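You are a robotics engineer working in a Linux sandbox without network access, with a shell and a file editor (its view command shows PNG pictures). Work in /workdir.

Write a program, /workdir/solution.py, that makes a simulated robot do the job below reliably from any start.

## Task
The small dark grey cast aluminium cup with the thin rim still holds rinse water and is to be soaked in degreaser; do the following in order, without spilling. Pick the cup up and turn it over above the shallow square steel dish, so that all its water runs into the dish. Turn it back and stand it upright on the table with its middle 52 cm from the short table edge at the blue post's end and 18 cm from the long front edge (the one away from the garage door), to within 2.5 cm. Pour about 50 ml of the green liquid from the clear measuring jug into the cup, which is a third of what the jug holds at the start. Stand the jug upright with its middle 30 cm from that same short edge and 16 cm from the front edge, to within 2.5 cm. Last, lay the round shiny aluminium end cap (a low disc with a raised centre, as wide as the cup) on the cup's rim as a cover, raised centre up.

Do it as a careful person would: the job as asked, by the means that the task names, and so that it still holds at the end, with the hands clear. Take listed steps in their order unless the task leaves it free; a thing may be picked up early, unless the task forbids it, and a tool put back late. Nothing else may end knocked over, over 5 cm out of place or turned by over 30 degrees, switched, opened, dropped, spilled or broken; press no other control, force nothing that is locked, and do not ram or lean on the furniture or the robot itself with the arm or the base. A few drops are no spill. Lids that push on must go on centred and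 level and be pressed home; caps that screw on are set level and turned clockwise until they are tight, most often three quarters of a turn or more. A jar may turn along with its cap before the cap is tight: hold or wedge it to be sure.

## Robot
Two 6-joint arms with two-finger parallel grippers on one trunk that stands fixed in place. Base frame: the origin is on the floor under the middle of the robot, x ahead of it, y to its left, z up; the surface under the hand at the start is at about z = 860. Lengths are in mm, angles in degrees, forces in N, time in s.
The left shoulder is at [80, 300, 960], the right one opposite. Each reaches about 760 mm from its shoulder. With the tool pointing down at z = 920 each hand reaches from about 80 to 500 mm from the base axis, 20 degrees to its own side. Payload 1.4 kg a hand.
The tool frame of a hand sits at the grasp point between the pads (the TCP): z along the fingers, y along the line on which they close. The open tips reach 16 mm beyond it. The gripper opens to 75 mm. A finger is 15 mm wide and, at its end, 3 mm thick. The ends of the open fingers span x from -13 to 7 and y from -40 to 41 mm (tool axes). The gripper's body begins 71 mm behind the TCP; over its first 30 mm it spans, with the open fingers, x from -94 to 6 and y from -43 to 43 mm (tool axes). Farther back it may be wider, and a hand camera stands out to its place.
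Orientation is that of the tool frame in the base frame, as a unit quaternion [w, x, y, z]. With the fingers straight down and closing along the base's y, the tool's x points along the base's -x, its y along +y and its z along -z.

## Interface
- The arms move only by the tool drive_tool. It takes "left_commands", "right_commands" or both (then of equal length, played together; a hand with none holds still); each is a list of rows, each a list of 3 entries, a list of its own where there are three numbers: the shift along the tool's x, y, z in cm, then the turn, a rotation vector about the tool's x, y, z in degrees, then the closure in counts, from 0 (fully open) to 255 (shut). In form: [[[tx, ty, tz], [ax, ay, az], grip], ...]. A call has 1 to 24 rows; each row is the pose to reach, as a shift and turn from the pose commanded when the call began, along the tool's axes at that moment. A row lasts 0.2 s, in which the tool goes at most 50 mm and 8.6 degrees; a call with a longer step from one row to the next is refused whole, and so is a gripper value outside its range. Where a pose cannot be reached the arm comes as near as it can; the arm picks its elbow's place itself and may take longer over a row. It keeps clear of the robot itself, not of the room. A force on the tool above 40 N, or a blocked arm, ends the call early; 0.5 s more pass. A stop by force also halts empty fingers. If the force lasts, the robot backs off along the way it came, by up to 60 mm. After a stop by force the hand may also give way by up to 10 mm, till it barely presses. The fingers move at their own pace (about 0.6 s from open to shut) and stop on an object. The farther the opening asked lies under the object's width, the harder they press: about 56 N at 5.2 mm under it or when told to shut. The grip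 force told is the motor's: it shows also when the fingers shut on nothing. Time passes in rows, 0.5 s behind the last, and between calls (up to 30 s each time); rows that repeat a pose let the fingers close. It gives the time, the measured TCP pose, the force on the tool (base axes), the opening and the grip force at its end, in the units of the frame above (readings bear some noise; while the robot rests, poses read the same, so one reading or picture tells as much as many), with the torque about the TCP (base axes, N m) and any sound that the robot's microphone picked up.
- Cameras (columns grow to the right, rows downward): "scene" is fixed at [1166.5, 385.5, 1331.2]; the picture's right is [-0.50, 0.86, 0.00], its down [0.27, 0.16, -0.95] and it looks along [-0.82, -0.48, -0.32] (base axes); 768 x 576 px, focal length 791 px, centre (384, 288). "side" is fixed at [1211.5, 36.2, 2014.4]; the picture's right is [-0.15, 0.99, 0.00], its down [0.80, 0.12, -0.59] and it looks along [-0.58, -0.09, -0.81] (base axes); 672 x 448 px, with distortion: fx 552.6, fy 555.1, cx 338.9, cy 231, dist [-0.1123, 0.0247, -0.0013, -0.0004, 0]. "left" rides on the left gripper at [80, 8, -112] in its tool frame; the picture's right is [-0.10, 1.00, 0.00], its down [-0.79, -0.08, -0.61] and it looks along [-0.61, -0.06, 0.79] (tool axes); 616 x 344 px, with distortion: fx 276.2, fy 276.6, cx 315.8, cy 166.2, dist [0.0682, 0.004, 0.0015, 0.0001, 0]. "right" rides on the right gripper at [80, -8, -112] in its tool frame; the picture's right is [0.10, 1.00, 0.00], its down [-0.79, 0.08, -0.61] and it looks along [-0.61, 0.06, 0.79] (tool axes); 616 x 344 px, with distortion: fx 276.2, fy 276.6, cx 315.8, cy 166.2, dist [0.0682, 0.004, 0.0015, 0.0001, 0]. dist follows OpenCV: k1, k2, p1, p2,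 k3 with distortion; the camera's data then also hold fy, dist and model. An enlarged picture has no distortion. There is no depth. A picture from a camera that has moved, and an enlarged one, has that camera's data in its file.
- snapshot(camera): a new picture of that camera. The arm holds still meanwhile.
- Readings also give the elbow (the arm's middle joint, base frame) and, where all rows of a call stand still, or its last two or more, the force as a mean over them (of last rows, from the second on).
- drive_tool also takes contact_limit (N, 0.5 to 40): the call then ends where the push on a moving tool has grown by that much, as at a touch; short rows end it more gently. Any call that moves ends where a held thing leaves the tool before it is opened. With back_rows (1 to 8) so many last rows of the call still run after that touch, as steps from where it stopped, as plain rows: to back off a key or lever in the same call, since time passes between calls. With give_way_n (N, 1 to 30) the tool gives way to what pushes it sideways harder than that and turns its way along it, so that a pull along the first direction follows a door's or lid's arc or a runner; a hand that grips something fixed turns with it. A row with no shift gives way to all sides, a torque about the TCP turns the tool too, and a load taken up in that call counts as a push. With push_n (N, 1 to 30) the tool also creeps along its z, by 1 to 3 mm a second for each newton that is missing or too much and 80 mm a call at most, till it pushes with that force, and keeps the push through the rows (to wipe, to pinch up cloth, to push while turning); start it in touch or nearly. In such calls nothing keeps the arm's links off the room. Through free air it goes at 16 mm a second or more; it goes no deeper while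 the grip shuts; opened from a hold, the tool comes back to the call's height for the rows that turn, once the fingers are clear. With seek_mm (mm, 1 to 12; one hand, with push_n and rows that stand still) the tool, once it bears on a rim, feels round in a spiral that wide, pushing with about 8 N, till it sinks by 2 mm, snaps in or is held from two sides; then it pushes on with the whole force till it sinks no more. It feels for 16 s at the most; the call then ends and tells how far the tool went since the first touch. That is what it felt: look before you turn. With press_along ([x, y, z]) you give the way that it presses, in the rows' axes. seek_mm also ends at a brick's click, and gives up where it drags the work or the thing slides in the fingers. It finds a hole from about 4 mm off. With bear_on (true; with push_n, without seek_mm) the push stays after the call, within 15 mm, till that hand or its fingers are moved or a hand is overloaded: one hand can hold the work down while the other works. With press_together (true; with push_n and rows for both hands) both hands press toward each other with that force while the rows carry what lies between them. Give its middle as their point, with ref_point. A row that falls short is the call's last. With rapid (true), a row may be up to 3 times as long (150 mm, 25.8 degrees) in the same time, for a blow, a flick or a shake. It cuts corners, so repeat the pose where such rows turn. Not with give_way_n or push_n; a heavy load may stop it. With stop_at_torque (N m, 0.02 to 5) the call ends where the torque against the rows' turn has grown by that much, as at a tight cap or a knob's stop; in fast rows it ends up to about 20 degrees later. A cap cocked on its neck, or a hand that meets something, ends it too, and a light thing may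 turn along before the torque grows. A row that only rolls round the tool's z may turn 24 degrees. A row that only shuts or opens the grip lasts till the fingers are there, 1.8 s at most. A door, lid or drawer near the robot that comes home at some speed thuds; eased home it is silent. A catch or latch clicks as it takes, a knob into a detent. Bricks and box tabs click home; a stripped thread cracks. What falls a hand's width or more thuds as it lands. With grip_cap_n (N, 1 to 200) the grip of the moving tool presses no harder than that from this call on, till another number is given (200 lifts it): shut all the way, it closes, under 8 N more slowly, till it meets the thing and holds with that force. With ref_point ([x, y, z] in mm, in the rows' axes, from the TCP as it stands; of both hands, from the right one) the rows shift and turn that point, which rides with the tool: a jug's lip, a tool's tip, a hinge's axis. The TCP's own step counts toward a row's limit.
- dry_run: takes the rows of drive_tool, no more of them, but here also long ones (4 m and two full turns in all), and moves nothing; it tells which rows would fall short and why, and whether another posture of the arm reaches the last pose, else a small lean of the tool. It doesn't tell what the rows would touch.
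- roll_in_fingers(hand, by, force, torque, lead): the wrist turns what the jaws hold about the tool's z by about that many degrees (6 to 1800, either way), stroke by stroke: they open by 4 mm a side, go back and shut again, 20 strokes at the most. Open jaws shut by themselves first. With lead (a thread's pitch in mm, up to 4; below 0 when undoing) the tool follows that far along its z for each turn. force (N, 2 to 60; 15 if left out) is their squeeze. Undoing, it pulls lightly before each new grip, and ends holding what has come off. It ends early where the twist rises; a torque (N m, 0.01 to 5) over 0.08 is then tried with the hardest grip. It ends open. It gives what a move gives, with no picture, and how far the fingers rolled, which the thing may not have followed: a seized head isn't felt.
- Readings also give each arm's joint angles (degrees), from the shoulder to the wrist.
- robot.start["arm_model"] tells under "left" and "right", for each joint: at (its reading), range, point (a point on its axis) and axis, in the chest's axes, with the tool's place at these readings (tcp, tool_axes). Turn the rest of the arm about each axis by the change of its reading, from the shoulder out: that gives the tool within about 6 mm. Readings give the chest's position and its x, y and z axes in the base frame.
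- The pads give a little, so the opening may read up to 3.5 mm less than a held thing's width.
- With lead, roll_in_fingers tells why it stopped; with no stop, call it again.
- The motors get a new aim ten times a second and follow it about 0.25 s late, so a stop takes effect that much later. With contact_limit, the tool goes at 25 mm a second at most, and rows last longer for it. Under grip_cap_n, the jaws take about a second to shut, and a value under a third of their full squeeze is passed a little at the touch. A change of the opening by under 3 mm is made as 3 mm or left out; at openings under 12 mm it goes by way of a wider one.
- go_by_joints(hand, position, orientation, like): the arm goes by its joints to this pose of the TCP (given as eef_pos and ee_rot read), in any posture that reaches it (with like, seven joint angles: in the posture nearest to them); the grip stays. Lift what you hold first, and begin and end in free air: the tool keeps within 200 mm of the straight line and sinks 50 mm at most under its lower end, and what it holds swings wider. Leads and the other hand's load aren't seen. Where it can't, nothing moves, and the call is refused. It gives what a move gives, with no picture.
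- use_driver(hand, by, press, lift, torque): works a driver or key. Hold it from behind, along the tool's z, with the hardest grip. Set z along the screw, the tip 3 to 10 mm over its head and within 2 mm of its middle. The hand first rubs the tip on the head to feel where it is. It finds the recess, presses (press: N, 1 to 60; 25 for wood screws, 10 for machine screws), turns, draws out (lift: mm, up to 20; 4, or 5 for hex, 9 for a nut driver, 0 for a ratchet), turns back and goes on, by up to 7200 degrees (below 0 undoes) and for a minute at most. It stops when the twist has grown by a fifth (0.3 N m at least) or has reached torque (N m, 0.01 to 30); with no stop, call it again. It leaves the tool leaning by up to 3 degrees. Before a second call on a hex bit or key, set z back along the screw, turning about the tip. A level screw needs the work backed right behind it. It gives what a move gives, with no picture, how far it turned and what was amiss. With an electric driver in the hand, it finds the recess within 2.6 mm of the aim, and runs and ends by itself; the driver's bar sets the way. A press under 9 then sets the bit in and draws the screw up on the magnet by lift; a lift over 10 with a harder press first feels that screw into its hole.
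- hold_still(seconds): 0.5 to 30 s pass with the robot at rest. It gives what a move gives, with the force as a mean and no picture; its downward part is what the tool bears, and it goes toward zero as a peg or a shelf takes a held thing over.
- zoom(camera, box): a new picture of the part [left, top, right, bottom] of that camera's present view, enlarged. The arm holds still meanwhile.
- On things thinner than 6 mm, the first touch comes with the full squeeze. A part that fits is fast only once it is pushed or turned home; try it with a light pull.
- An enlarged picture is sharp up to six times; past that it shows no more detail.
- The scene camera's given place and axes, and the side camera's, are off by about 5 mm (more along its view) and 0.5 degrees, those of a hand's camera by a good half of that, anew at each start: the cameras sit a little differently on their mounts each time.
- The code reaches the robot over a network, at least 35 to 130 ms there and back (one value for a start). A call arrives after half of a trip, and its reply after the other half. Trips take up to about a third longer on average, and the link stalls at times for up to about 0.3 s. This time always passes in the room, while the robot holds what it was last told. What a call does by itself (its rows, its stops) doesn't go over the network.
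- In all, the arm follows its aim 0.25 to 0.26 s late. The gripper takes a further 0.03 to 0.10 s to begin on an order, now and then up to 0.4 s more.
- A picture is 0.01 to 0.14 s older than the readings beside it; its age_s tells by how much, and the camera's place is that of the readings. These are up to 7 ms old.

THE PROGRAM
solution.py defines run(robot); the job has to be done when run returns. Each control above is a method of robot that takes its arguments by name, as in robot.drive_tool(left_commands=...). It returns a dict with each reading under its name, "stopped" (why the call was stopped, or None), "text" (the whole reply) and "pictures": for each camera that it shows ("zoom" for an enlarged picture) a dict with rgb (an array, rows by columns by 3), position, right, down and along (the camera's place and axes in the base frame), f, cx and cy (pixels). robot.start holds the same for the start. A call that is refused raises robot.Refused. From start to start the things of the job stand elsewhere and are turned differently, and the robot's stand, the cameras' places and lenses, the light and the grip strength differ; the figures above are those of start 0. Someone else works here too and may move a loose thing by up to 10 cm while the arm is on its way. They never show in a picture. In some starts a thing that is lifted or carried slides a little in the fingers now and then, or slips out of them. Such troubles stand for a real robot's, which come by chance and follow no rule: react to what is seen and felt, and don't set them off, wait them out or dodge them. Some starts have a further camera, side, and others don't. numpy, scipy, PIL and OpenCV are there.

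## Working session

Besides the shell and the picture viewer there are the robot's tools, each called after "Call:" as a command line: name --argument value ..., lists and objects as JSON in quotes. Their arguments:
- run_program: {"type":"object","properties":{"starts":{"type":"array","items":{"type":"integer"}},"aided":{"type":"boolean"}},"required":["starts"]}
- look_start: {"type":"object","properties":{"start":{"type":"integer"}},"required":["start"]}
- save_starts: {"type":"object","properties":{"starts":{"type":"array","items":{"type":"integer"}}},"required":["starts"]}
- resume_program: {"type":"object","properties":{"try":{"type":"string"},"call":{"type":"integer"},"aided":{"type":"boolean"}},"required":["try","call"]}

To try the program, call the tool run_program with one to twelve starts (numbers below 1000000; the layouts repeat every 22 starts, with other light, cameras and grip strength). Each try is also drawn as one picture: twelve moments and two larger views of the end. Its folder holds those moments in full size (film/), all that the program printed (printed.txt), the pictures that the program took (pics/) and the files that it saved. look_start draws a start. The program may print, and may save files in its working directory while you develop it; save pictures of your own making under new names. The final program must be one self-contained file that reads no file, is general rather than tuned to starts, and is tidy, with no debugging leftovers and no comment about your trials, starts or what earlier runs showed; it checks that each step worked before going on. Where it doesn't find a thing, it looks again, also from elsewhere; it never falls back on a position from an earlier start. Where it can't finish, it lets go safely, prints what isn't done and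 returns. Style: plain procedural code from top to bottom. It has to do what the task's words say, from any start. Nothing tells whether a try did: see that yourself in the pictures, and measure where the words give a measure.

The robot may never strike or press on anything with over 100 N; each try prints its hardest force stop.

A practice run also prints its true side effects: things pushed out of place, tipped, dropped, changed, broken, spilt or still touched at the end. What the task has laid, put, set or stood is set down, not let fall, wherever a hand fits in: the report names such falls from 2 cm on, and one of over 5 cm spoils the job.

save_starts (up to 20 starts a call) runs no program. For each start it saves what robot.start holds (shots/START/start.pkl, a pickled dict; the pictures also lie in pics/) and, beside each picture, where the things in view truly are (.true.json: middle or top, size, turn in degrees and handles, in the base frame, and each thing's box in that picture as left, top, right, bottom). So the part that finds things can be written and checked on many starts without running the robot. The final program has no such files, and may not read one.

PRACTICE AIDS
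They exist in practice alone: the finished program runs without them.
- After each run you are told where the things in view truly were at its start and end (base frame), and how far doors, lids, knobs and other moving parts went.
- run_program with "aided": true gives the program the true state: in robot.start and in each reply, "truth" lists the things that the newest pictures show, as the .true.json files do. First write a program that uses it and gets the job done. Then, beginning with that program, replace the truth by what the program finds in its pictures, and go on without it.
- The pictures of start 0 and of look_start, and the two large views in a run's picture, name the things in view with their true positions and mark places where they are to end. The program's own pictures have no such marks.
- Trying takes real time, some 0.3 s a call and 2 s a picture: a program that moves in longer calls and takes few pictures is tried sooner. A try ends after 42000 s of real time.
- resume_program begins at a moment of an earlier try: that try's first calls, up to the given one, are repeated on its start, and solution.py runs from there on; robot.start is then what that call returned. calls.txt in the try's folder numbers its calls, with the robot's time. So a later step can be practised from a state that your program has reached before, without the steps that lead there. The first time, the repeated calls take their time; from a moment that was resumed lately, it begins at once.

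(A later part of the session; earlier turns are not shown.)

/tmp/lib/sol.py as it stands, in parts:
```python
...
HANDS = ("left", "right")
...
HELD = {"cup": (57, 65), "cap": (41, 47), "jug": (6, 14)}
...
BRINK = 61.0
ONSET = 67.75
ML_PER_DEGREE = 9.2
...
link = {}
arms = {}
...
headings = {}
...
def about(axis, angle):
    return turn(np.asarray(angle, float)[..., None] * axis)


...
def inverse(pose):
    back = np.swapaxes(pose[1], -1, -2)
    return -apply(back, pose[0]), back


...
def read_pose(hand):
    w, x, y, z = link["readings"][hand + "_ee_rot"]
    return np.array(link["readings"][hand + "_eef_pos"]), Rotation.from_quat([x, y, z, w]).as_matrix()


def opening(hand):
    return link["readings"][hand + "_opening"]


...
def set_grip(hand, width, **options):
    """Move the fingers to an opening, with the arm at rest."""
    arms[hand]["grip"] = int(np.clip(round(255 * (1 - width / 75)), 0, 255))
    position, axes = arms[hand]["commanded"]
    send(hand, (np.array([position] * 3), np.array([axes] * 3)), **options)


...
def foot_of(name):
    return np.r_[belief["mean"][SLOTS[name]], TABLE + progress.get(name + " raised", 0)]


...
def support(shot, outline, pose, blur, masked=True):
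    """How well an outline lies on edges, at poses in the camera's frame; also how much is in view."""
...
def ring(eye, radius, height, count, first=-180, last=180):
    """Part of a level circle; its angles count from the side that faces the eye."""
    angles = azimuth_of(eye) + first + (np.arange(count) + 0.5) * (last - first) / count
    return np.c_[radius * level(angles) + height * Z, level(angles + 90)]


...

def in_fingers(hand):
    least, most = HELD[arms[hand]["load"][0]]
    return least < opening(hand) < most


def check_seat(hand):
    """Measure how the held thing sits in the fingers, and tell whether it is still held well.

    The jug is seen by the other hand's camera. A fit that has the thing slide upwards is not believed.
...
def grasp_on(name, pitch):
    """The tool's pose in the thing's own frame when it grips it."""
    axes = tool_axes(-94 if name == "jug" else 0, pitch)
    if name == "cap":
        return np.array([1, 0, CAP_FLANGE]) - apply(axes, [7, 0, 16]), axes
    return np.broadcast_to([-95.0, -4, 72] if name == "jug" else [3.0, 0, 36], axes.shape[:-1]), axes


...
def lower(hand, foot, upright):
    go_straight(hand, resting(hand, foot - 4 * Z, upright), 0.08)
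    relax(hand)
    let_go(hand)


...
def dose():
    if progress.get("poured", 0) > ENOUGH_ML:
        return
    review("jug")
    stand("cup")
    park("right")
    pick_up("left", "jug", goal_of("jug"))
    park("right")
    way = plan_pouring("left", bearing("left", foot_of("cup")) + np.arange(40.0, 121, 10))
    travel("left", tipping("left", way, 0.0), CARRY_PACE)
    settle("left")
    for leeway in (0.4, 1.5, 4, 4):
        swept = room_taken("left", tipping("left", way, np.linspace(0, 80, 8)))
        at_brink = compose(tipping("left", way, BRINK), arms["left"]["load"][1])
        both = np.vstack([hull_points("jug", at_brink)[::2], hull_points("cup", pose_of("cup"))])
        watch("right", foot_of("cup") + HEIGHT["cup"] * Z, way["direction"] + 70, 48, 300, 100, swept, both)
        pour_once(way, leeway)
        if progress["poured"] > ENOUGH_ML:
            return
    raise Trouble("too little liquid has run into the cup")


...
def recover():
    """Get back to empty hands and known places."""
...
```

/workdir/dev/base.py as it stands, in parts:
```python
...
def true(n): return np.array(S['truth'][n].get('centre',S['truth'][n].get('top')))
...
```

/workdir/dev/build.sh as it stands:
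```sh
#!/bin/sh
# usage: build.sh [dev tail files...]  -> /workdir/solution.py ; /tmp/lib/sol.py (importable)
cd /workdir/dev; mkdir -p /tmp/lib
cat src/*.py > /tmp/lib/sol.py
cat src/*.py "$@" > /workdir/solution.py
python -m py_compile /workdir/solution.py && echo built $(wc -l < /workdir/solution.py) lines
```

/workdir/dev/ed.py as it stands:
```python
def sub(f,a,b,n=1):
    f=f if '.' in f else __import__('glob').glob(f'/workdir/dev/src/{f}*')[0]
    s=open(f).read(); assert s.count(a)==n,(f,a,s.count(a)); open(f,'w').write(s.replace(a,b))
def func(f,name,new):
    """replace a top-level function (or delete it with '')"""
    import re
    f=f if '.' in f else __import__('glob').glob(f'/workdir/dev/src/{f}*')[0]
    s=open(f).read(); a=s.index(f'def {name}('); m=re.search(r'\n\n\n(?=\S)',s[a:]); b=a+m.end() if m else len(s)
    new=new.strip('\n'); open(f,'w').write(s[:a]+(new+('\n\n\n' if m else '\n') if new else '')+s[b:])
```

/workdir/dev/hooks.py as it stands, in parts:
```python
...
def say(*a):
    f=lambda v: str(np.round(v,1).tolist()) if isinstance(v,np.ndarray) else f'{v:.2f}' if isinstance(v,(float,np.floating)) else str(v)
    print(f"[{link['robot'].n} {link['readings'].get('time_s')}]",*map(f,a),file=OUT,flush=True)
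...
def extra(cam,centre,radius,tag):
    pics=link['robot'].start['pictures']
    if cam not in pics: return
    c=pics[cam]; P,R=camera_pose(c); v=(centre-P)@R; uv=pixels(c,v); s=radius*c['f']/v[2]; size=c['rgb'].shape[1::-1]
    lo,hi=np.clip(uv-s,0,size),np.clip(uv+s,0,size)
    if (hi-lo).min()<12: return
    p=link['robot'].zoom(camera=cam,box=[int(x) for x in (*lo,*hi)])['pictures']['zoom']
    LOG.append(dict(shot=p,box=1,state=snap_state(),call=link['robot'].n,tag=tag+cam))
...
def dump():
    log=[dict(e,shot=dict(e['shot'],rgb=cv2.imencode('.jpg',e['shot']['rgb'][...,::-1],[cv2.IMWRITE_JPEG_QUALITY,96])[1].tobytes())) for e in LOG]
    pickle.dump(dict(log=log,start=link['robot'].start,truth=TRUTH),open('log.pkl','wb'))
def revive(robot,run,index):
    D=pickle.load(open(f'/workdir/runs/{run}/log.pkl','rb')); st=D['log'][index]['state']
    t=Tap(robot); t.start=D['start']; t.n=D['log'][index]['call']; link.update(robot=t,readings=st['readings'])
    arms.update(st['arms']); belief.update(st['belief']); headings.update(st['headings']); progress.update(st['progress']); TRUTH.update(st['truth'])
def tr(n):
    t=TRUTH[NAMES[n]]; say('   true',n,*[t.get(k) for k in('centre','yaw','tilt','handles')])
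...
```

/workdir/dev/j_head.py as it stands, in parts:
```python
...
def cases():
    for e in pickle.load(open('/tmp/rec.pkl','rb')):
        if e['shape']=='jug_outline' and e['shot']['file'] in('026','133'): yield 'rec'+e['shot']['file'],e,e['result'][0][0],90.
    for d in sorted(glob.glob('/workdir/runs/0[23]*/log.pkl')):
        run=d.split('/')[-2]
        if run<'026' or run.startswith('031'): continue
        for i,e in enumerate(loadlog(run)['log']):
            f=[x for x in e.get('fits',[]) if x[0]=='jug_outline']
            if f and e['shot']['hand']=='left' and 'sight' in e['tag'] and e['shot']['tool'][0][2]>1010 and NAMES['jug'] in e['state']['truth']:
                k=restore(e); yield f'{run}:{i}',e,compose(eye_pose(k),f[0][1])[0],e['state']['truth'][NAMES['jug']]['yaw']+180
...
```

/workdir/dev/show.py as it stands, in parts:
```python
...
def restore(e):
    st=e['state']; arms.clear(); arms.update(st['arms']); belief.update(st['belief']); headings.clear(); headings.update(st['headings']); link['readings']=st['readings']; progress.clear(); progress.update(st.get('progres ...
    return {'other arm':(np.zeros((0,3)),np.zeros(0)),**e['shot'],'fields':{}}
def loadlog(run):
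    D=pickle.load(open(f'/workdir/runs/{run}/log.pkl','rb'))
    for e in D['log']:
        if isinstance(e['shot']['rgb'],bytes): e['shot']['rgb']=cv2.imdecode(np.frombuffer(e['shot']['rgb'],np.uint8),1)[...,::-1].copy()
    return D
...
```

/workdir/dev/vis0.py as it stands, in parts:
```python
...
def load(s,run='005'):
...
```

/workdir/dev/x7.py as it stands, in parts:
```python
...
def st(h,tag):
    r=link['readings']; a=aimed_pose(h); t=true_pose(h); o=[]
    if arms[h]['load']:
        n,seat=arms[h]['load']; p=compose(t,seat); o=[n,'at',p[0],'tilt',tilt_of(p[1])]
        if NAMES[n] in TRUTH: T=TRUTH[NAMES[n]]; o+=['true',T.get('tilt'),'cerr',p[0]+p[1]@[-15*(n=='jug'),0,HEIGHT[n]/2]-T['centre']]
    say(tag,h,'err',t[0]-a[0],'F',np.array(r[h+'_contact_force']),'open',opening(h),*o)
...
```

```bash
cd /workdir/runs; tail -45 039_start129/dev.txt | cut -c1-260; echo; cat 040_start129/dev.txt | cut -c1-260; sed -n 120,140p 039_start129/calls.txt | cut -c1-250; sed -n '/^def settle/,/^def relax/p' ../dev/src/20_arm.py
```

```text
[145 256.0]  fit 57 dish at [495.7, -252.7, 861.3] moved [0.5, 0.5, 1.3] [0.0, 0.0, -0.1] q 0.77 seen 1.00
[148 260.8]  fit 59 cup at [618.1, -4.4, 861.2] moved [-0.3, 0.0, 1.2] [0.0, 0.0, 0.0] q 0.78 seen 1.00
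[151 265.1]  fit 61 cap at [686.5, -103.5, 861.2] moved [-1.1, -1.4, 1.2] [0.0, 0.0, 0.0] q 0.65 seen 1.00
[154 269.2]  fit 63 dish at [495.1, -254.6, 861.9] moved [-0.1, -1.5, 1.9] [0.0, 0.0, -0.0] q 0.77 seen 1.00
[157 274.0]  fit 65 cup at [618.0, -3.2, 860.2] moved [-0.5, 1.0, 0.2] [0.0, 0.0, 0.0] q 0.79 seen 1.00
[160 278.3]  fit 67 cap at [689.6, -101.0, 858.7] moved [2.0, 1.3, -1.3] [0.0, 0.0, 0.0] q 0.65 seen 1.00
[163 282.7]  fit 69 jug at [685.0, 256.0, 860.7] moved [-0.2, 4.2, 0.7] [0.0, 0.0, -0.5] q 0.42 seen 0.75
[163 282.7]  fit 69 jug at [685.0, 255.9, 859.7] moved [0.0, -0.1, -1.0] [-0.0, 0.0, -1.0] q 0.31 seen 0.87
[164 286.6] DONE stand cup
[164 286.6] corner [0.2, -15.0] jug [  2.2 -10.8] dish [-2.1 -3. ] cup [-0.8 -0.6] cap [-1.6 -2.8]
[165 290.0] PICK jug
[165 290.0] TROUBLE in pick_up there is no room to grip the jug
[165 290.0] TROUBLE in dose there is no room to grip the jug
[165 290.0] RECOVER
[170 296.2]  fit 71 jug at [685.5, 252.8, 861.5] moved [0.6, 0.9, 1.5] [-0.0, 0.0, -0.2] q 0.33 seen 0.90
[170 296.2]  fit 71 jug at [685.5, 252.8, 861.5] moved [0.0, 0.0, -0.0] [-0.0, 0.0, 0.8] q 0.33 seen 0.90
[174 303.4]  fit 73 dish at [493.9, -253.1, 859.7] moved [-2.2, 1.0, -0.3] [-0.0, -0.0, 0.6] q 0.76 seen 1.00
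[177 308.4]  fit 75 cup at [619.2, -5.2, 860.9] moved [-0.3, -0.5, 0.9] [0.0, 0.0, 0.0] q 0.80 seen 1.00
[180 313.3]  fit 77 cap at [687.7, -104.3, 860.5] moved [-1.1, -1.2, 0.5] [0.0, 0.0, 0.0] q 0.60 seen 1.00
[183 317.7]  fit 79 dish at [494.4, -254.9, 860.1] moved [-1.5, -1.0, 0.1] [-0.0, -0.0, -0.6] q 0.74 seen 1.00
[186 322.7]  fit 81 cup at [619.5, -4.6, 860.5] moved [-0.2, -0.0, 0.5] [0.0, 0.0, 0.0] q 0.80 seen 1.00
[189 327.4]  fit 83 cap at [687.9, -104.5, 861.1] moved [-1.1, -1.4, 1.1] [0.0, 0.0, 0.0] q 0.62 seen 1.00
[192 332.1]  fit 85 jug at [686.8, 252.2, 861.3] moved [1.0, 0.5, 1.3] [0.0, -0.0, 0.9] q 0.31 seen 0.87
[192 332.1]  fit 85 jug at [686.6, 252.2, 861.5] moved [-0.2, -0.1, 0.2] [0.0, -0.0, 1.6] q 0.31 seen 0.87
[193 336.2] DONE stand cup
[193 336.2] corner [0.5, -15.0] jug [  3.8 -10.9] dish [-2.1 -2.9] cup [-0.1 -0.5] cap [-1.  -3.2]
[194 339.7] PICK jug
[194 339.7] TROUBLE in pick_up there is no room to grip the jug
[194 339.7] TROUBLE in dose there is no room to grip the jug
[194 339.7] RECOVER
[199 346.1]  fit 87 jug at [687.2, 251.9, 861.8] moved [0.7, 0.1, 1.8] [0.0, -0.0, 0.1] q 0.32 seen 0.88
[199 346.1]  fit 87 jug at [687.1, 251.8, 861.7] moved [-0.1, -0.1, -0.0] [0.0, -0.0, 1.6] q 0.32 seen 0.88
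[203 353.6]  fit 89 dish at [496.8, -253.1, 861.0] moved [0.9, 0.8, 1.0] [-0.0, -0.0, 0.0] q 0.76 seen 1.00
[206 358.6]  fit 91 cup at [619.7, -5.3, 860.4] moved [-0.2, -0.7, 0.4] [0.0, 0.0, 0.0] q 0.79 seen 1.00
[209 363.3]  fit 93 cap at [686.9, -105.3, 861.5] moved [-2.0, -1.8, 1.5] [0.0, 0.0, 0.0] q 0.64 seen 1.00
[212 367.9]  fit 95 dish at [495.3, -254.7, 860.8] moved [-0.7, -0.9, 0.8] [-0.0, -0.0, 0.1] q 0.75 seen 1.00
[215 373.0]  fit 97 cup at [619.0, -5.2, 861.6] moved [-1.1, -0.5, 1.6] [0.0, 0.0, 0.0] q 0.79 seen 1.00
[218 377.7]  fit 99 cap at [687.4, -104.5, 861.4] moved [-1.6, -0.9, 1.4] [0.0, 0.0, 0.0] q 0.62 seen 1.00
[221 382.4]  fit 101 jug at [687.5, 252.1, 860.6] moved [0.6, 0.2, 0.6] [0.0, -0.0, -2.5] q 0.30 seen 0.88
[221 382.4]  fit 101 jug at [686.7, 252.3, 860.9] moved [-0.9, 0.2, 0.3] [0.0, -0.0, -0.4] q 0.30 seen 0.88
[222 386.5] DONE stand cup
[222 386.5] corner [0.6, -15.0] jug [  4.3 -10.7] dish [-2.  -2.9] cup [ 0.1 -0.6] cap [-1.1 -3.6]
[223 390.2] PICK jug
[223 390.2] TROUBLE in pick_up there is no room to grip the jug
[223 390.2] TROUBLE in dose there is no room to grip the jug

[123 226.1] a 15.70 0.90
[123 226.1]    true jug [676.0, 253.0, 944.0] -89.00 9 [[678.0, 175.0, 962.0]]
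[128 226.1] b 15.70 0.90
[128 226.1]    true jug [677.0, 257.0, 952.0] -90.00 3 [[678.0, 176.0, 961.0]]
[130 229.9] c 20.60 0.00
[130 229.9]    true jug [712.0, 271.0, 932.0] 56.00 0 [[757.0, 337.0, 940.0]]
[133 231.7] d 29.60 0.10
[133 231.7]    true jug [713.0, 275.0, 932.0] 54.00 0 [[761.0, 340.0, 940.0]]
[136 234.0] e 29.60 0.10
[136 234.0]    true jug [713.0, 275.0, 932.0] 54.00 0 [[761.0, 340.0, 940.0]]
[138 235.6] f 29.60 0.00
[138 235.6]    true jug [713.0, 275.0, 932.0] 54.00 0 [[761.0, 340.0, 940.0]]
120 204.6 s drive_tool
121 204.7 s snapshot
122 204.9 s zoom
123 206.8 s drive_tool
124 208.4 s drive_tool
125 214.6 s drive_tool
126 218.7 s drive_tool
127 221.0 s drive_tool
128 222.4 s drive_tool
129 223.9 s drive_tool
130 225.1 s drive_tool
131 226.1 s drive_tool
132 227.6 s drive_tool
133 229.0 s drive_tool
134 231.0 s drive_tool
135 232.5 s drive_tool
136 236.3 s drive_tool
137 240.4 s drive_tool
138 244.4 s drive_tool
139 248.8 s drive_tool
140 248.9 s snapshot
def settle(hand):
    """Make up for the sag and friction of the joints. A stretched arm holds its height less well."""
    wanted = aimed_joints(hand)
    goal = forward(hand, wanted)
    tolerance = [1.2, 1.2, np.interp(backward(hand, goal)[1], [6, 30], [4, 1.8])]
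    for _ in range(4):
        position, axes = read_pose(hand)
        if length((position - goal[0]) / tolerance) < 1 and length(turn_vector(axes @ goal[1].T)) < 0.8:
            return
        take_up_slack(hand, 0.8)
        drive(hand, wanted[None], 0.3)


def relax(hand):
```

```bash
cd /workdir/runs; grep -n "^\[1[1-4][0-9] " 039_start129/dev.txt | cut -c1-260; cat 039_start129/printed.txt | tail -30; ls 040_start129 040_start129/pics; ls 039_start129
```

```text
56:[111 186.7]  fit 49 jug at [670.9, 262.5, 859.7] moved [-2.2, -3.5, -0.3] [-0.0, -0.0, 0.7] q 0.37 seen 0.90
57:[111 186.7]  fit 49 jug at [671.4, 262.6, 859.5] moved [0.5, 0.1, -0.2] [0.0, 0.0, -1.2] q 0.37 seen 0.90
58:[112 191.3] DONE stand cup
59:[112 191.3] corner [0.4, -8.2] jug [ 7.  -7.7] dish [-2.4 -1. ] cup [-1.3  0.8] cap [-2.2 -1. ]
60:[113 194.7] PICK jug
61:[118 201.2]  fit 51 jug at [665.3, 268.8, 865.5] moved [-6.6, 4.5, 5.5] [0.0, 0.0, 1.0] q 0.56 seen 0.68
62:[122 204.6]  fit 53 jug at [668.8, 266.1, 862.0] moved [-2.4, 2.6, 2.0] [0.0, 0.0, -0.6] q 0.47 seen 0.62
63:[131 226.1] TROUBLE in pick_up the jug is not between the fingers
64:[131 226.1] TROUBLE in dose the jug is not between the fingers
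65:[131 226.1] RECOVER
66:[131 226.1] let go left err [0.7, 1.1, 0.6] F [-1.1, -0.6, -3.4] open 15.70 jug at [671.2, 264.9, 886.8] tilt 0.10 true 10 cerr [-3.0, -3.2, 17.2]
67:[141 248.8]  fit 55 jug at [682.6, 252.2, 860.4] moved [11.5, -12.7, 0.4] [0.0, 0.0, -1.4] q 0.25 seen 0.79
68:[141 248.8]  fit 55 jug at [680.4, 252.5, 867.9] moved [-2.3, 0.3, 7.4] [-0.0, -0.0, -11.0] q 0.41 seen 0.74
69:[145 256.0]  fit 57 dish at [495.7, -252.7, 861.3] moved [0.5, 0.5, 1.3] [0.0, 0.0, -0.1] q 0.77 seen 1.00
70:[148 260.8]  fit 59 cup at [618.1, -4.4, 861.2] moved [-0.3, 0.0, 1.2] [0.0, 0.0, 0.0] q 0.78 seen 1.00
Trouble: the jug is not between the fingers.
Trouble: there is no room to grip the jug.
Trouble: there is no room to grip the jug.
Trouble: there is no room to grip the jug.
Not done: pouring the degreaser, standing the jug at its place, covering the cup, bringing the hands clear.
040_start129:
calls.txt
dev.txt
film
film.png
log.pkl
pics
printed.txt
solution.py

040_start129/pics:
159_zoom.json
159_zoom.png
160_left.json
160_left.png
161_right.json
161_right.png
162_zoom.json
162_zoom.png
164_zoom.json
164_zoom.png
166_zoom.json
166_zoom.png
167_left.json
167_left.png
169_zoom.json
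169_zoom.png
170_left.json
170_left.png
172_zoom.json
172_zoom.png
174_zoom.json
174_zoom.png
calls.txt
dev.txt
film
film.png
log.pkl
pics
printed.txt
solution.py
```

```bash
cd /workdir/dev; cat j_fill.py; cat t_dose.py; grep -h "MEASURED\|brisk 7\|brink left" ../runs/039_*/dev.txt | cut -c1-220; ls ../shots | head -50
```

```text
from show import *
import re,collections
C=pickle.load(open('/tmp/jc.pkl','rb')); G=collections.defaultdict(list); ims=[]
for name,e,foot,h in C:
    if 'fits' not in e: continue
    k=restore(e); pose=e['fits'][-1][1]; eye=inverse(pose)[0]; H=np.arange(10,34,0.1)
    m=np.array([support(k,ring(eye,0.987*(48.2+0.0685*z),z,80,110,250),pose,1.0)[0] for z in H])
    G[name.split(':')[0]].append((bool(progress.get('poured')),H[m.argmax()],m.max(),e['fits'][-1][2]))
for r,v in G.items():
    t=open(f'/workdir/runs/{r}/dev.txt').read()
    print(r,'before',[f'{x[1]:.1f}({x[3]:.2f})' for x in v if not x[0]][:3],'after',[f'{x[1]:.1f}' for x in v if x[0]][:3],re.findall(r'MEASURED (\S+)',t))
from replay import *
run=sys.argv[1]; s=run.split('start')[1]
start=pickle.load(open(f'/workdir/shots/{s}/start.pkl','rb'))
_m=sol.measure_liquid
def m(h):
    r=_m(h); print(s,'MEASURED',r,flush=True); return r
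sol.measure_liquid=m
_c=sol.check_seat
def c(h):
    r=_c(h)
    if h=='left':
        seat=arms[h]['load'][1]; f=arms[h]['firm seat']
        print(s,' seat',r,turn_vector(f[1].T@seat[1]),'err',errors_of('left')[:6],errors_of('right')[:6],flush=True)
    return r
sol.check_seat=c
_t=sol.tip_briskly
def t(h,w,tl):
    if h=='left': print(s,'brisk',max(tl),w['direction'],flush=True)
    return _t(h,w,tl)
sol.tip_briskly=t
REC=replay(run,start,lambda:(survey(),empty_cup(),stand('cup'),dose()),verbose=False)
print(s,progress)
R=[r for r in REC if r['state']['arms']['left']['load']]
for r in R: r['shot']['rgb']=None
pickle.dump(R,open(f'/tmp/rec_{run}.pkl','wb'))
[180 286.2] brink left err [1.2, 0.5, 0.7] F [1.6, -0.6, -2.2] open 9.50 jug at [482.3, -48.5, 922.0] tilt 60.71 true 61 cerr [1.4, 5.6, -1.5]
[181 291.1] brisk 75.00 left err [5.4, 0.7, -1.7] F [2.4, -0.4, -3.8] open 9.50 jug at [485.6, -48.9, 919.1] tilt 56.87 true 58 cerr [-1.0, 3.1, -0.7]
[191 303.0] MEASURED 52.95
[179 292.9] brink left err [0.3, 0.7, 2.0] F [-3.5, 0.4, -1.5] open 9.70 jug at [419.3, -126.0, 923.3] tilt 60.68 true 60 cerr [5.6, 10.2, -5.1]
[180 297.9] brisk 75.00 left err [6.4, -1.6, -3.9] F [3.6, -2.3, -3.5] open 9.50 jug at [424.9, -129.2, 917.0] tilt 56.65 true 56 cerr [4.1, 8.4, -4.7]
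[192 311.9] MEASURED 40.64
[318 542.5] brink left err [-2.9, 1.9, 4.1] F [-5.5, 2.0, -3.2] open 9.50 jug at [415.5, -125.1, 925.5] tilt 60.88 true 61 cerr [1.0, 6.2, -1.1]
[319 547.5] brisk 73.68 left err [5.9, 0.2, -7.1] F [7.7, -6.0, -2.1] open 9.50 jug at [423.1, -125.5, 913.7] tilt 56.73 true 57 cerr [-1.6, 4.0, 0.0]
[328 558.5] MEASURED 49.26
[184 288.3] brink left err [0.3, -1.8, 5.2] F [0.0, -1.1, -0.8] open 9.70 jug at [377.2, -36.7, 926.5] tilt 60.38 true 60 cerr [9.1, 9.3, -5.6]
[185 293.3] brisk 75.00 left err [3.6, 1.1, -1.2] F [6.3, -1.5, -3.4] open 9.50 jug at [380.0, -35.2, 919.6] tilt 56.52 true 56 cerr [11.0, 9.0, -1.8]
[195 305.0] MEASURED 44.33
0
1
10
100
101
102
103
104
105
106
107
108
109
11
110
111
112
113
114
115
116
117
118
119
12
120
121
122
123
13
14
15
16
17
18
19
2
20
21
22
23
24
25
26
27
28
29
3
30
31
```

```bash
cd /workdir; python - <<'E'
import json,glob
for s in (0,1,100,115):
    f=sorted(glob.glob(f'shots/{s}/pics/*scene.true.json')+glob.glob(f'shots/{s}/*scene*.true.json'))
    print(s,f[:1])
    if f:
        d=json.load(open(f[0])); d=d if isinstance(d,list) else d.get('things',d)
        for t in d:
            if 'jug' in str(t.get('name')) or 'filter bowl' in str(t.get('name')): print('  ',t)
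E
ls /tmp/jc.pkl; ls runs/*/log.pkl | wc -l; cat dev/show.py | head -40; grep -n "def jug_outline" -A32 dev/src/30_see.py; grep -n "def plain_jug_outline" -A25 dev/src/30_see.py
```

```text
0 ['shots/0/pics/000_scene.true.json']
   {'name': 'cast filter bowl', 'centre': [614.0, -58.0, 888.0], 'size': [64.0, 62.0, 55.0], 'yaw': 128.0, 'tilt': 0, 'foot_top_z': [860.0, 915.0], 'box': [246, 441, 311, 518]}
   {'name': 'measuring jug', 'centre': [578.0, 94.0, 932.0], 'size': [173.0, 120.0, 145.0], 'yaw': -90.0, 'tilt': 0, 'foot_top_z': [860.0, 1005.0], 'handles': [[578.0, 14.0, 940.0]], 'box': [348, 372, 522, 568]}
1 ['shots/1/pics/000_scene.true.json']
   {'name': 'cast filter bowl', 'centre': [587.0, 103.0, 888.0], 'size': [64.0, 62.0, 55.0], 'yaw': -75.0, 'tilt': 0, 'foot_top_z': [860.0, 915.0], 'box': [510, 337, 563, 396]}
   {'name': 'measuring jug', 'centre': [575.0, 340.0, 932.0], 'size': [173.0, 120.0, 145.0], 'yaw': -90.0, 'tilt': 0, 'foot_top_z': [860.0, 1005.0], 'handles': [[575.0, 260.0, 940.0]], 'box': [562, 223, 647, 333]}
100 ['shots/100/pics/000_scene.true.json']
   {'name': 'cast filter bowl', 'centre': [580.0, -12.0, 888.0], 'size': [64.0, 62.0, 55.0], 'yaw': 36.0, 'tilt': 0, 'foot_top_z': [860.0, 915.0], 'box': [341, 351, 381, 398]}
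   {'name': 'measuring jug', 'centre': [683.0, 256.0, 932.0], 'size': [173.0, 120.0, 145.0], 'yaw': -90.0, 'tilt': 0, 'foot_top_z': [860.0, 1005.0], 'handles': [[683.0, 176.0, 940.0]], 'box': [300, 383, 400, 536]}
115 ['shots/115/pics/000_scene.true.json']
   {'name': 'cast filter bowl', 'centre': [489.0, -40.0, 888.0], 'size': [64.0, 62.0, 55.0], 'yaw': 76.0, 'tilt': 0, 'foot_top_z': [860.0, 915.0], 'box': [304, 370, 346, 418]}
   {'name': 'measuring jug', 'centre': [536.0, 221.0, 932.0], 'size': [173.0, 120.0, 145.0], 'yaw': -90.0, 'tilt': 0, 'foot_top_z': [860.0, 1005.0], 'handles': [[536.0, 141.0, 940.0]], 'box': [379, 369, 491, 514]}
63
"""show.py RUN [ncols width sel...] : list or tile logged pictures with their fits"""
from off import *
def restore(e):
    st=e['state']; arms.clear(); arms.update(st['arms']); belief.update(st['belief']); headings.clear(); headings.update(st['headings']); link['readings']=st['readings']; progress.clear(); progress.update(st.get('progress',{}))
    return {'other arm':(np.zeros((0,3)),np.zeros(0)),**e['shot'],'fields':{}}
def loadlog(run):
    D=pickle.load(open(f'/workdir/runs/{run}/log.pkl','rb'))
    for e in D['log']:
        if isinstance(e['shot']['rgb'],bytes): e['shot']['rgb']=cv2.imdecode(np.frombuffer(e['shot']['rgb'],np.uint8),1)[...,::-1].copy()
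    return D
if __name__=='__main__':
    L=loadlog(sys.argv[1])['log']
    if len(sys.argv)==2: print(' '.join(f"{i}:{e['tag']}" for i,e in enumerate(L))); sys.exit()
    ims=[]
    for a in sys.argv[4:]:
        run,_,a=a.rpartition(':'); LL=loadlog(run)['log'] if run else L
        for i,e in enumerate(LL):
            if a==str(i) or (not a[0].isdigit() and a in e['tag']) or ('-' in a and a[0].isdigit() and int(a.split('-')[0])<=i<=int(a.split('-')[1])):
                k=restore(e); im=k['rgb'].copy()
                if 'hand' in k:
                    im=drawn(k,[(getattr(sol,f[0]),compose(eye_pose(k),f[1])) for f in e.get('fits',[]) if hasattr(sol,f[0])])[::-1,::-1].copy()
                cv2.putText(im,f"{i} {e['tag'][-28:]}",(4,18),0,0.6,(255,0,0),2); ims.append(im)
    tile(ims,int(sys.argv[2]),'/tmp/a.png',int(sys.argv[3]))
246:def jug_outline(eye):
247-    arcs = itertools.cycle([level(SCALE_SIDE + np.array(ends)) for ends in ((-7, 0, 7), (-7, -1))])
248-    marks = [curve((50.6 + 0.0685 * z) * arc + (z + side) * Z)
249-             for z, arc in zip(SCALE_MARKS, arcs) for side in (-0.9, 0.9)]
250-    return np.vstack([JUG_SHRINK * np.vstack(marks), plain_jug_outline(eye)])
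251-
252-
253-def finger_outline(eye):
254-    lines = [((7, 40.9, 14), (7.1, 45.6, -12), 10), ((-4.4, 37.5, 14), (-31.6, 37.5, -22), 10),
255-             ((5.5, 37.5, 16), (-3.4, 37.5, 16), 4), ((7, 38.5, 16), (7, 40.5, 16), 3)]
256-    return np.vstack([stroke(np.multiply(start, [1, side, 1]), np.multiply(end, [1, side, 1]), count)
257-                      for start, end, count in lines for side in (-1, 1)])
258-
259-
260-OUTLINES = {"cup": cup_outline, "cap": cap_outline, "dish": dish_outline, "jug": jug_outline}
261-
262-
263-# ---------------------------------------------------------------- learning the arms' errors
264-
265-def learn(rows, surprise, noise):
266-    """Kalman update: rows @ (change of the unknowns) = surprise, with that noise covariance."""
267-    cov = belief["cov"]
268-    gain = cov @ rows.T @ np.linalg.inv(rows @ cov @ rows.T + noise)
269-    cov = cov - gain @ rows @ cov
270-    belief.update(mean=belief["mean"] + gain @ surprise, cov=(cov + cov.T) / 2)
271-
272-
273-def loosen(hand, doubt):
274-    belief["cov"][SLOTS[hand], SLOTS[hand]] += np.diag(np.asarray(doubt, float) ** 2)
275-
276-
277-def sensitivity(shot, point):
278-    """How a point that rides with the camera shifts, and the camera turns, with each unknown."""
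238:def plain_jug_outline(eye):
239-    angles = np.arange(-180.0, 180, 6)
240-    rim = curve((59.6 + 10.5 * np.exp(-(angles / 20) ** 2))[:, None] * level(angles) + 145 * Z)
241-    walls = [flanks(eye, (50.9, 5), (57.75, 105), 20), flanks(eye, (48.5, 5), (55.35, 105), 10),
242-             ring(eye, 50.6, 0.5, 20, -80, 80), ring(eye, 48.6, 3.6, 12, -75, 75)]
243-    return JUG_SHRINK * np.vstack(walls + [rim, handle_outline(eye)])
244-
245-
246-def jug_outline(eye):
247-    arcs = itertools.cycle([level(SCALE_SIDE + np.array(ends)) for ends in ((-7, 0, 7), (-7, -1))])
248-    marks = [curve((50.6 + 0.0685 * z) * arc + (z + side) * Z)
249-             for z, arc in zip(SCALE_MARKS, arcs) for side in (-0.9, 0.9)]
250-    return np.vstack([JUG_SHRINK * np.vstack(marks), plain_jug_outline(eye)])
251-
252-
253-def finger_outline(eye):
254-    lines = [((7, 40.9, 14), (7.1, 45.6, -12), 10), ((-4.4, 37.5, 14), (-31.6, 37.5, -22), 10),
255-             ((5.5, 37.5, 16), (-3.4, 37.5, 16), 4), ((7, 38.5, 16), (7, 40.5, 16), 3)]
256-    return np.vstack([stroke(np.multiply(start, [1, side, 1]), np.multiply(end, [1, side, 1]), count)
257-                      for start, end, count in lines for side in (-1, 1)])
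258-
259-
260-OUTLINES = {"cup": cup_outline, "cap": cap_outline, "dish": dish_outline, "jug": jug_outline}
261-
262-
263-# ---------------------------------------------------------------- learning the arms' errorsls: cannot access '/tmp/jc.pkl': No such file or directory
```

```bash
cd /workdir/dev; ./build.sh; cat > j_fill2.py <<'E'
from show import *
import re,glob
from multiprocessing import Pool
def one(p):
    r=p.split('/')[-2]
    try: L=loadlog(r)['log']
    except Exception as e: return None
    v=[]
    for e in L:
        f=[x for x in e.get('fits',[]) if x[0]=='jug_outline']
        if not f or 'hand' not in e['shot'] or e['state']['arms']['left']['load'] or e['state'].get('progress',{}).get('poured') or not e['box']: continue
        if f[-1][2]<0.4: continue
        try:
            k=restore(e); pose=f[-1][1]; eye=inverse(pose)[0]; H=np.arange(10,36,0.1)
            m=np.array([support(k,ring(eye,0.987*(48.2+0.0685*z),z,80,110,250),pose,1.0)[0] for z in H])
            v.append(H[m.argmax()])
        except Exception as x: return r+' '+repr(x)
    t=open(f'/workdir/runs/{r}/dev.txt').read()
    return f"{r} {np.round(v,1).tolist()} {re.findall('MEASURED (.*)',t)} {re.findall('brisk (7.....)',t)}"
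with Pool(4) as P:
    for o in P.imap(one,sorted(glob.glob('/workdir/runs/0[23]*/log.pkl'))):
        if o: print(o)
E
timeout 550 python j_fill2.py
```

```text
built 1728 lines
020_start14 [] [] []
021_start14 [] [] []
022_start14 [] [] []
023_start14 [] [] []
024_start14 [] [] []
025_start14 [] [] []
025_start2 [] [] []
029_start10 [23.4, 23.4, 23.6, 23.1, 23.7] ['56.65'] ['75.65 ']
029_start12 [22.9, 23.1, 20.8, 23.5] ['57.88'] ['75.65 ']
029_start15 [22.1, 22.0, 22.9, 23.3, 23.1, 23.1, 34.4, 20.8] ['54.19'] ['75.65 ']
029_start16 [23.5, 23.4, 23.3, 22.6] ['50.49'] ['75.65 ']
029_start3 [23.0, 22.9, 22.4, 20.1] ['51.72'] ['75.65 ']
029_start9 [23.5, 23.0, 21.1, 21.3] ['50.49'] ['75.65 ']
030_start24 [22.6, 23.2, 21.5, 22.9] ['54.19'] ['75.15 ']
030_start26 [23.5, 23.6, 23.0, 23.1] ['45.57'] ['75.15 ']
030_start27 [22.4, 22.1, 35.9, 30.3] ['52.95'] ['75.15 ']
030_start30 [23.7, 23.9, 22.8, 35.2] ['51.72'] ['75.15 ']
030_start33 [22.0, 22.0, 23.1, 20.7] ['48.03'] ['75.15 ']
030_start35 [23.2, 23.0, 21.1, 23.1] ['48.03'] ['75.15 ']
030_start38 [22.5, 23.4, 23.2, 27.3] ['41.87', '54.19'] ['75.15 ', '74.30 ']
030_start39 [23.4, 23.2, 21.0, 23.2, 23.5, 23.2, 22.8, 20.3, 23.1, 22.0, 23.0, 21.0] ['48.03'] ['75.15 ']
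030_start40 [23.5, 23.3, 23.4, 22.9] ['46.80'] ['75.15 ']
030_start41 [23.9, 23.1, 23.1] ['44.33'] ['75.15 ']
030_start42 [23.2, 22.9, 20.6, 20.6] ['52.95'] ['75.15 ']
030_start9 [22.1, 22.4, 22.2, 23.2, 20.8, 21.1] ['49.26'] ['75.15 ']
032_start28 [23.7, 23.0, 21.2, 23.1] ['46.80'] ['75.15 ']
032_start31 [22.2, 22.6, 21.1, 23.1] ['45.57'] ['75.15 ']
032_start53 [22.3, 21.7, 21.1, 20.3] ['45.57'] ['75.15 ']
032_start9 [22.8, 22.1, 20.8, 21.2] ['52.95'] ['75.15 ']
034_start101 [23.4, 23.0, 30.1, 22.9] ['59.11'] ['75.15 ']
039_start124 [22.1, 21.7, 23.0, 31.7] ['52.95'] ['75.00 ']
039_start125 [23.4, 23.5, 21.1, 22.9] ['40.64', '49.26'] ['75.00 ', '73.68 ']
039_start128 [23.5, 23.2, 22.7, 22.0] ['44.33'] ['75.00 ']
039_start129 [22.7, 22.6, 23.6] [] []
```

```bash
cd /workdir/dev; python - <<'E'
from ed import *
func('50','in_fingers','''
def in_fingers(hand):
    """Whether the hand still has its load. Fingers that have come apart are shut on it again first."""
    least, most = HELD[arms[hand]["load"][0]]
    if opening(hand) > most:
        set_grip(hand, 0)
    return least < opening(hand) < most
''')
sub('10','ONSET = 67.75','ONSET = 67.95')
sub('70','(0.4, 1.5, 4, 4)','(0.3, 0.8, 3, 4)')
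E
cat > x22.py <<'E'


def run(robot):
    revive(robot,'039_start129',53); R=link['robot']; link['readings']=robot.start
    for h in HANDS: arms[h].update(commanded=read_pose(h),slack=np.zeros(6),push=np.zeros(6))
    seat=inverse(grasp_on('jug',66.0)); arms['left'].update({'load':('jug',seat),'firm seat':seat,'grip height':72,'grip':255})
    def show(tag):
        extra('scene',foot_of('jug')+70*Z,130,tag); say(tag,opening('left'),link['readings']['left_finger_force']); tr('jug')
    try:
        ok=check_seat('left'); say('seat',ok); st('left','after'); show('b')
        lower('left',foot_of('jug'),about(Z,headings['jug'])); show('c')
        recover(); show('d')
    except Trouble as e: say('TROUBLE',e); print(e)
    finally: dump()
E
sed '/^_run=run/,$d' x7.py > x7b.py
./build.sh hooks.py x7b.py x22.py
```

```text
built 1850 lines
```

Call:
resume_program --try "039_start129" --call 131 --aided true

```text
start 129: the program ran to its end; ended at 277 s after 29 calls; force stops 0; side effects: none; picture: runs/041_start129/film.png
truly, at the start (base frame, mm): cast filter bowl middle [555.0, 41.0, 888.0], turned 117.0 degrees; square weighing dish middle [498.0, -251.0, 866.0], turned -81.0 degrees; table front strip top [575.0, -270.0, 860.0], turned -90.0 degrees; measuring jug middle [665.0, 257.0, 932.0], turned -90.0 degrees; round bearing end cap middle [690.0, -100.0, 868.0], turned -90.0 degrees; steel spur gear middle [775.0, -405.0, 874.0], turned -90.0 degrees; set-screw shaft collar middle [750.0, -480.0, 867.0], turned -90.0 degrees
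truly, at the end (base frame, mm): cast filter bowl middle [620.0, -4.0, 888.0], turned 110.0 degrees; square weighing dish middle [498.0, -251.0, 866.0], turned -81.0 degrees; table front strip top [575.0, -270.0, 860.0], turned -90.0 degrees; measuring jug middle [686.0, 249.0, 932.0], turned -84.0 degrees; round bearing end cap middle [690.0, -100.0, 868.0], turned -90.0 degrees; steel spur gear middle [775.0, -405.0, 874.0], turned -90.0 degrees; set-screw shaft collar middle [750.0, -480.0, 867.0], turned -90.0 degrees
truly, parts that move: bearing inner ring turns from 0 (shut) to 360 (open) degrees: 0 at the start, 0 to 0 on the way, 0 at the end; long puller jaw turns from -4 (shut) to 45 (open) degrees: -0 at the start, -0 to -0 on the way, -0 at the end; short puller jaw turns from -4 (shut) to 45 (open) degrees: -0 at the start, -0 to -0 on the way, -0 at the end; puller forcing screw turns from 0 (shut) to 6912 (open) degrees: 1440 at the start, 1440 to 1440 on the way, 1440 at the end
```

```bash
cd /workdir/dev; cat ../runs/041_start129/dev.txt | cut -c1-240; python show.py 041_start129; python show.py 041_start129 3 480 0-5
```

```text
[124 227.4]  fit 0 jug at [667.7, 275.9, 886.5] moved [-6.1, 5.6, -0.8] [-2.2, 5.0, 1.7] q 0.44 seen 0.35
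[125 227.4]  fit 1 jug at [670.2, 269.3, 886.5] moved [-3.5, -1.0, -8.7] [-2.8, 3.7, 1.2] q 0.49 seen 0.37
[125 227.4]  fit 1 jug at [670.3, 276.1, 884.7] moved [2.7, 0.2, -1.8] [-0.7, -0.5, -0.0] q 0.41 seen 0.35
[125 227.4]  fit 1 jug at [670.6, 270.1, 886.1] moved [0.4, 0.8, -0.4] [0.1, -0.1, -0.0] q 0.51 seen 0.37
[125 227.4] seat True
[125 227.4] after left err [1.3, 0.0, 3.1] F [-0.3, -0.3, -5.0] open 9.60 jug at [670.6, 270.1, 886.1] tilt 2.86 true 3 cerr [-3.4, 0.5, 7.0]
[126 227.4] b 9.60 54.10
[126 227.4]    true jug [677.0, 257.0, 952.0] -90.00 3 [[678.0, 176.0, 961.0]]
[128 235.9] let go left err [4.7, 3.1, 18.0] F [-2.6, 0.7, -3.2] open 9.60 jug at [677.6, 266.0, 873.2] tilt 1.76 true 1 cerr [-3.5, -0.4, 5.8]
[132 240.6] c 29.60 0.10
[132 240.6]    true jug [686.0, 249.0, 932.0] -84.00 0 [[695.0, 169.0, 940.0]]
[132 240.6] RECOVER
[140 260.2]  fit 5 jug at [682.8, 255.0, 863.6] moved [5.2, -11.0, 3.6] [-0.0, 0.0, 7.3] q 0.48 seen 0.92
[140 260.2]  fit 5 jug at [682.8, 255.0, 863.7] moved [-0.0, 0.0, 0.0] [-0.0, 0.0, -0.5] q 0.48 seen 0.92
[144 267.3]  fit 7 dish at [492.2, -253.2, 861.8] moved [-2.0, -0.7, 1.8] [-0.0, -0.0, 0.1] q 0.77 seen 1.00
[147 272.2]  fit 9 cup at [617.3, -3.7, 861.0] moved [-0.6, 0.2, 1.0] [0.0, 0.0, 0.0] q 0.79 seen 1.00
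[150 276.8]  fit 11 cap at [685.9, -103.3, 861.4] moved [-1.1, -1.7, 1.4] [0.0, 0.0, 0.0] q 0.65 seen 1.00
[151 276.8] d 29.60 0.00
[151 276.8]    true jug [686.0, 249.0, 932.0] -84.00 0 [[695.0, 169.0, 940.0]]
0:check_seat/look/shoot 1:check_seat/enlarge/shoot 2:bscene 3:cscene 4:sight/look/shoot 5:sight/enlarge/shoot 6:sight/look/shoot 7:sight/enlarge/shoot 8:sight/look/shoot 9:sight/enlarge/shoot 10:sight/look/shoot 11:sight/enlarge/shoot 12:dscene
```

View /tmp/a.png

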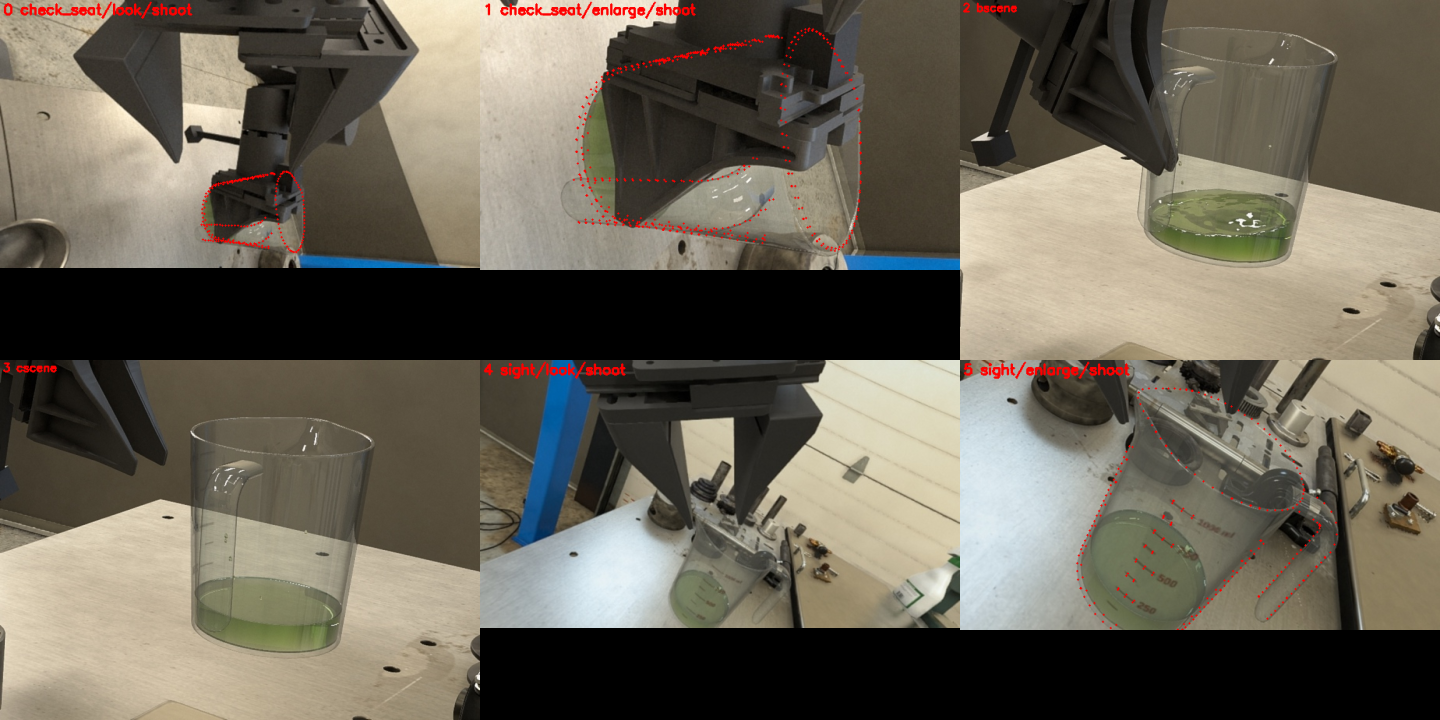

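```bash
cd /workdir/dev; ./build.sh; cp -r src keep/src_042; cp ../solution.py keep/solution_042.py; python -m pyflakes ../solution.py 2>&1 | head; grep -n "open(\|pickle\|truth\|print(" ../solution.py; awk 'length>112' ../solution.py | wc -l; diff keep/solution_036.py ../solution.py
```

```text
built 1731 lines
python3.13: No module named pyflakes
1698:            print(f"Trouble: {trouble}.")
1729:            print("Not done:", ", ".join(words for words, _ in steps[number:]) + ".")
1731:    print(f"Done. The cup holds about {progress['poured']:.0f} ml.")
0
98c98
< ONSET = 67.75
---
> ONSET = 67.95
1191a1192
>     """Whether the hand still has its load. Fingers that have come apart are shut on it again first."""
1192a1194,1195
>     if opening(hand) > most:
>         set_grip(hand, 0)
1586c1589
<     for leeway in (0.4, 1.5, 4, 4):
---
>     for leeway in (0.3, 0.8, 3, 4):
```

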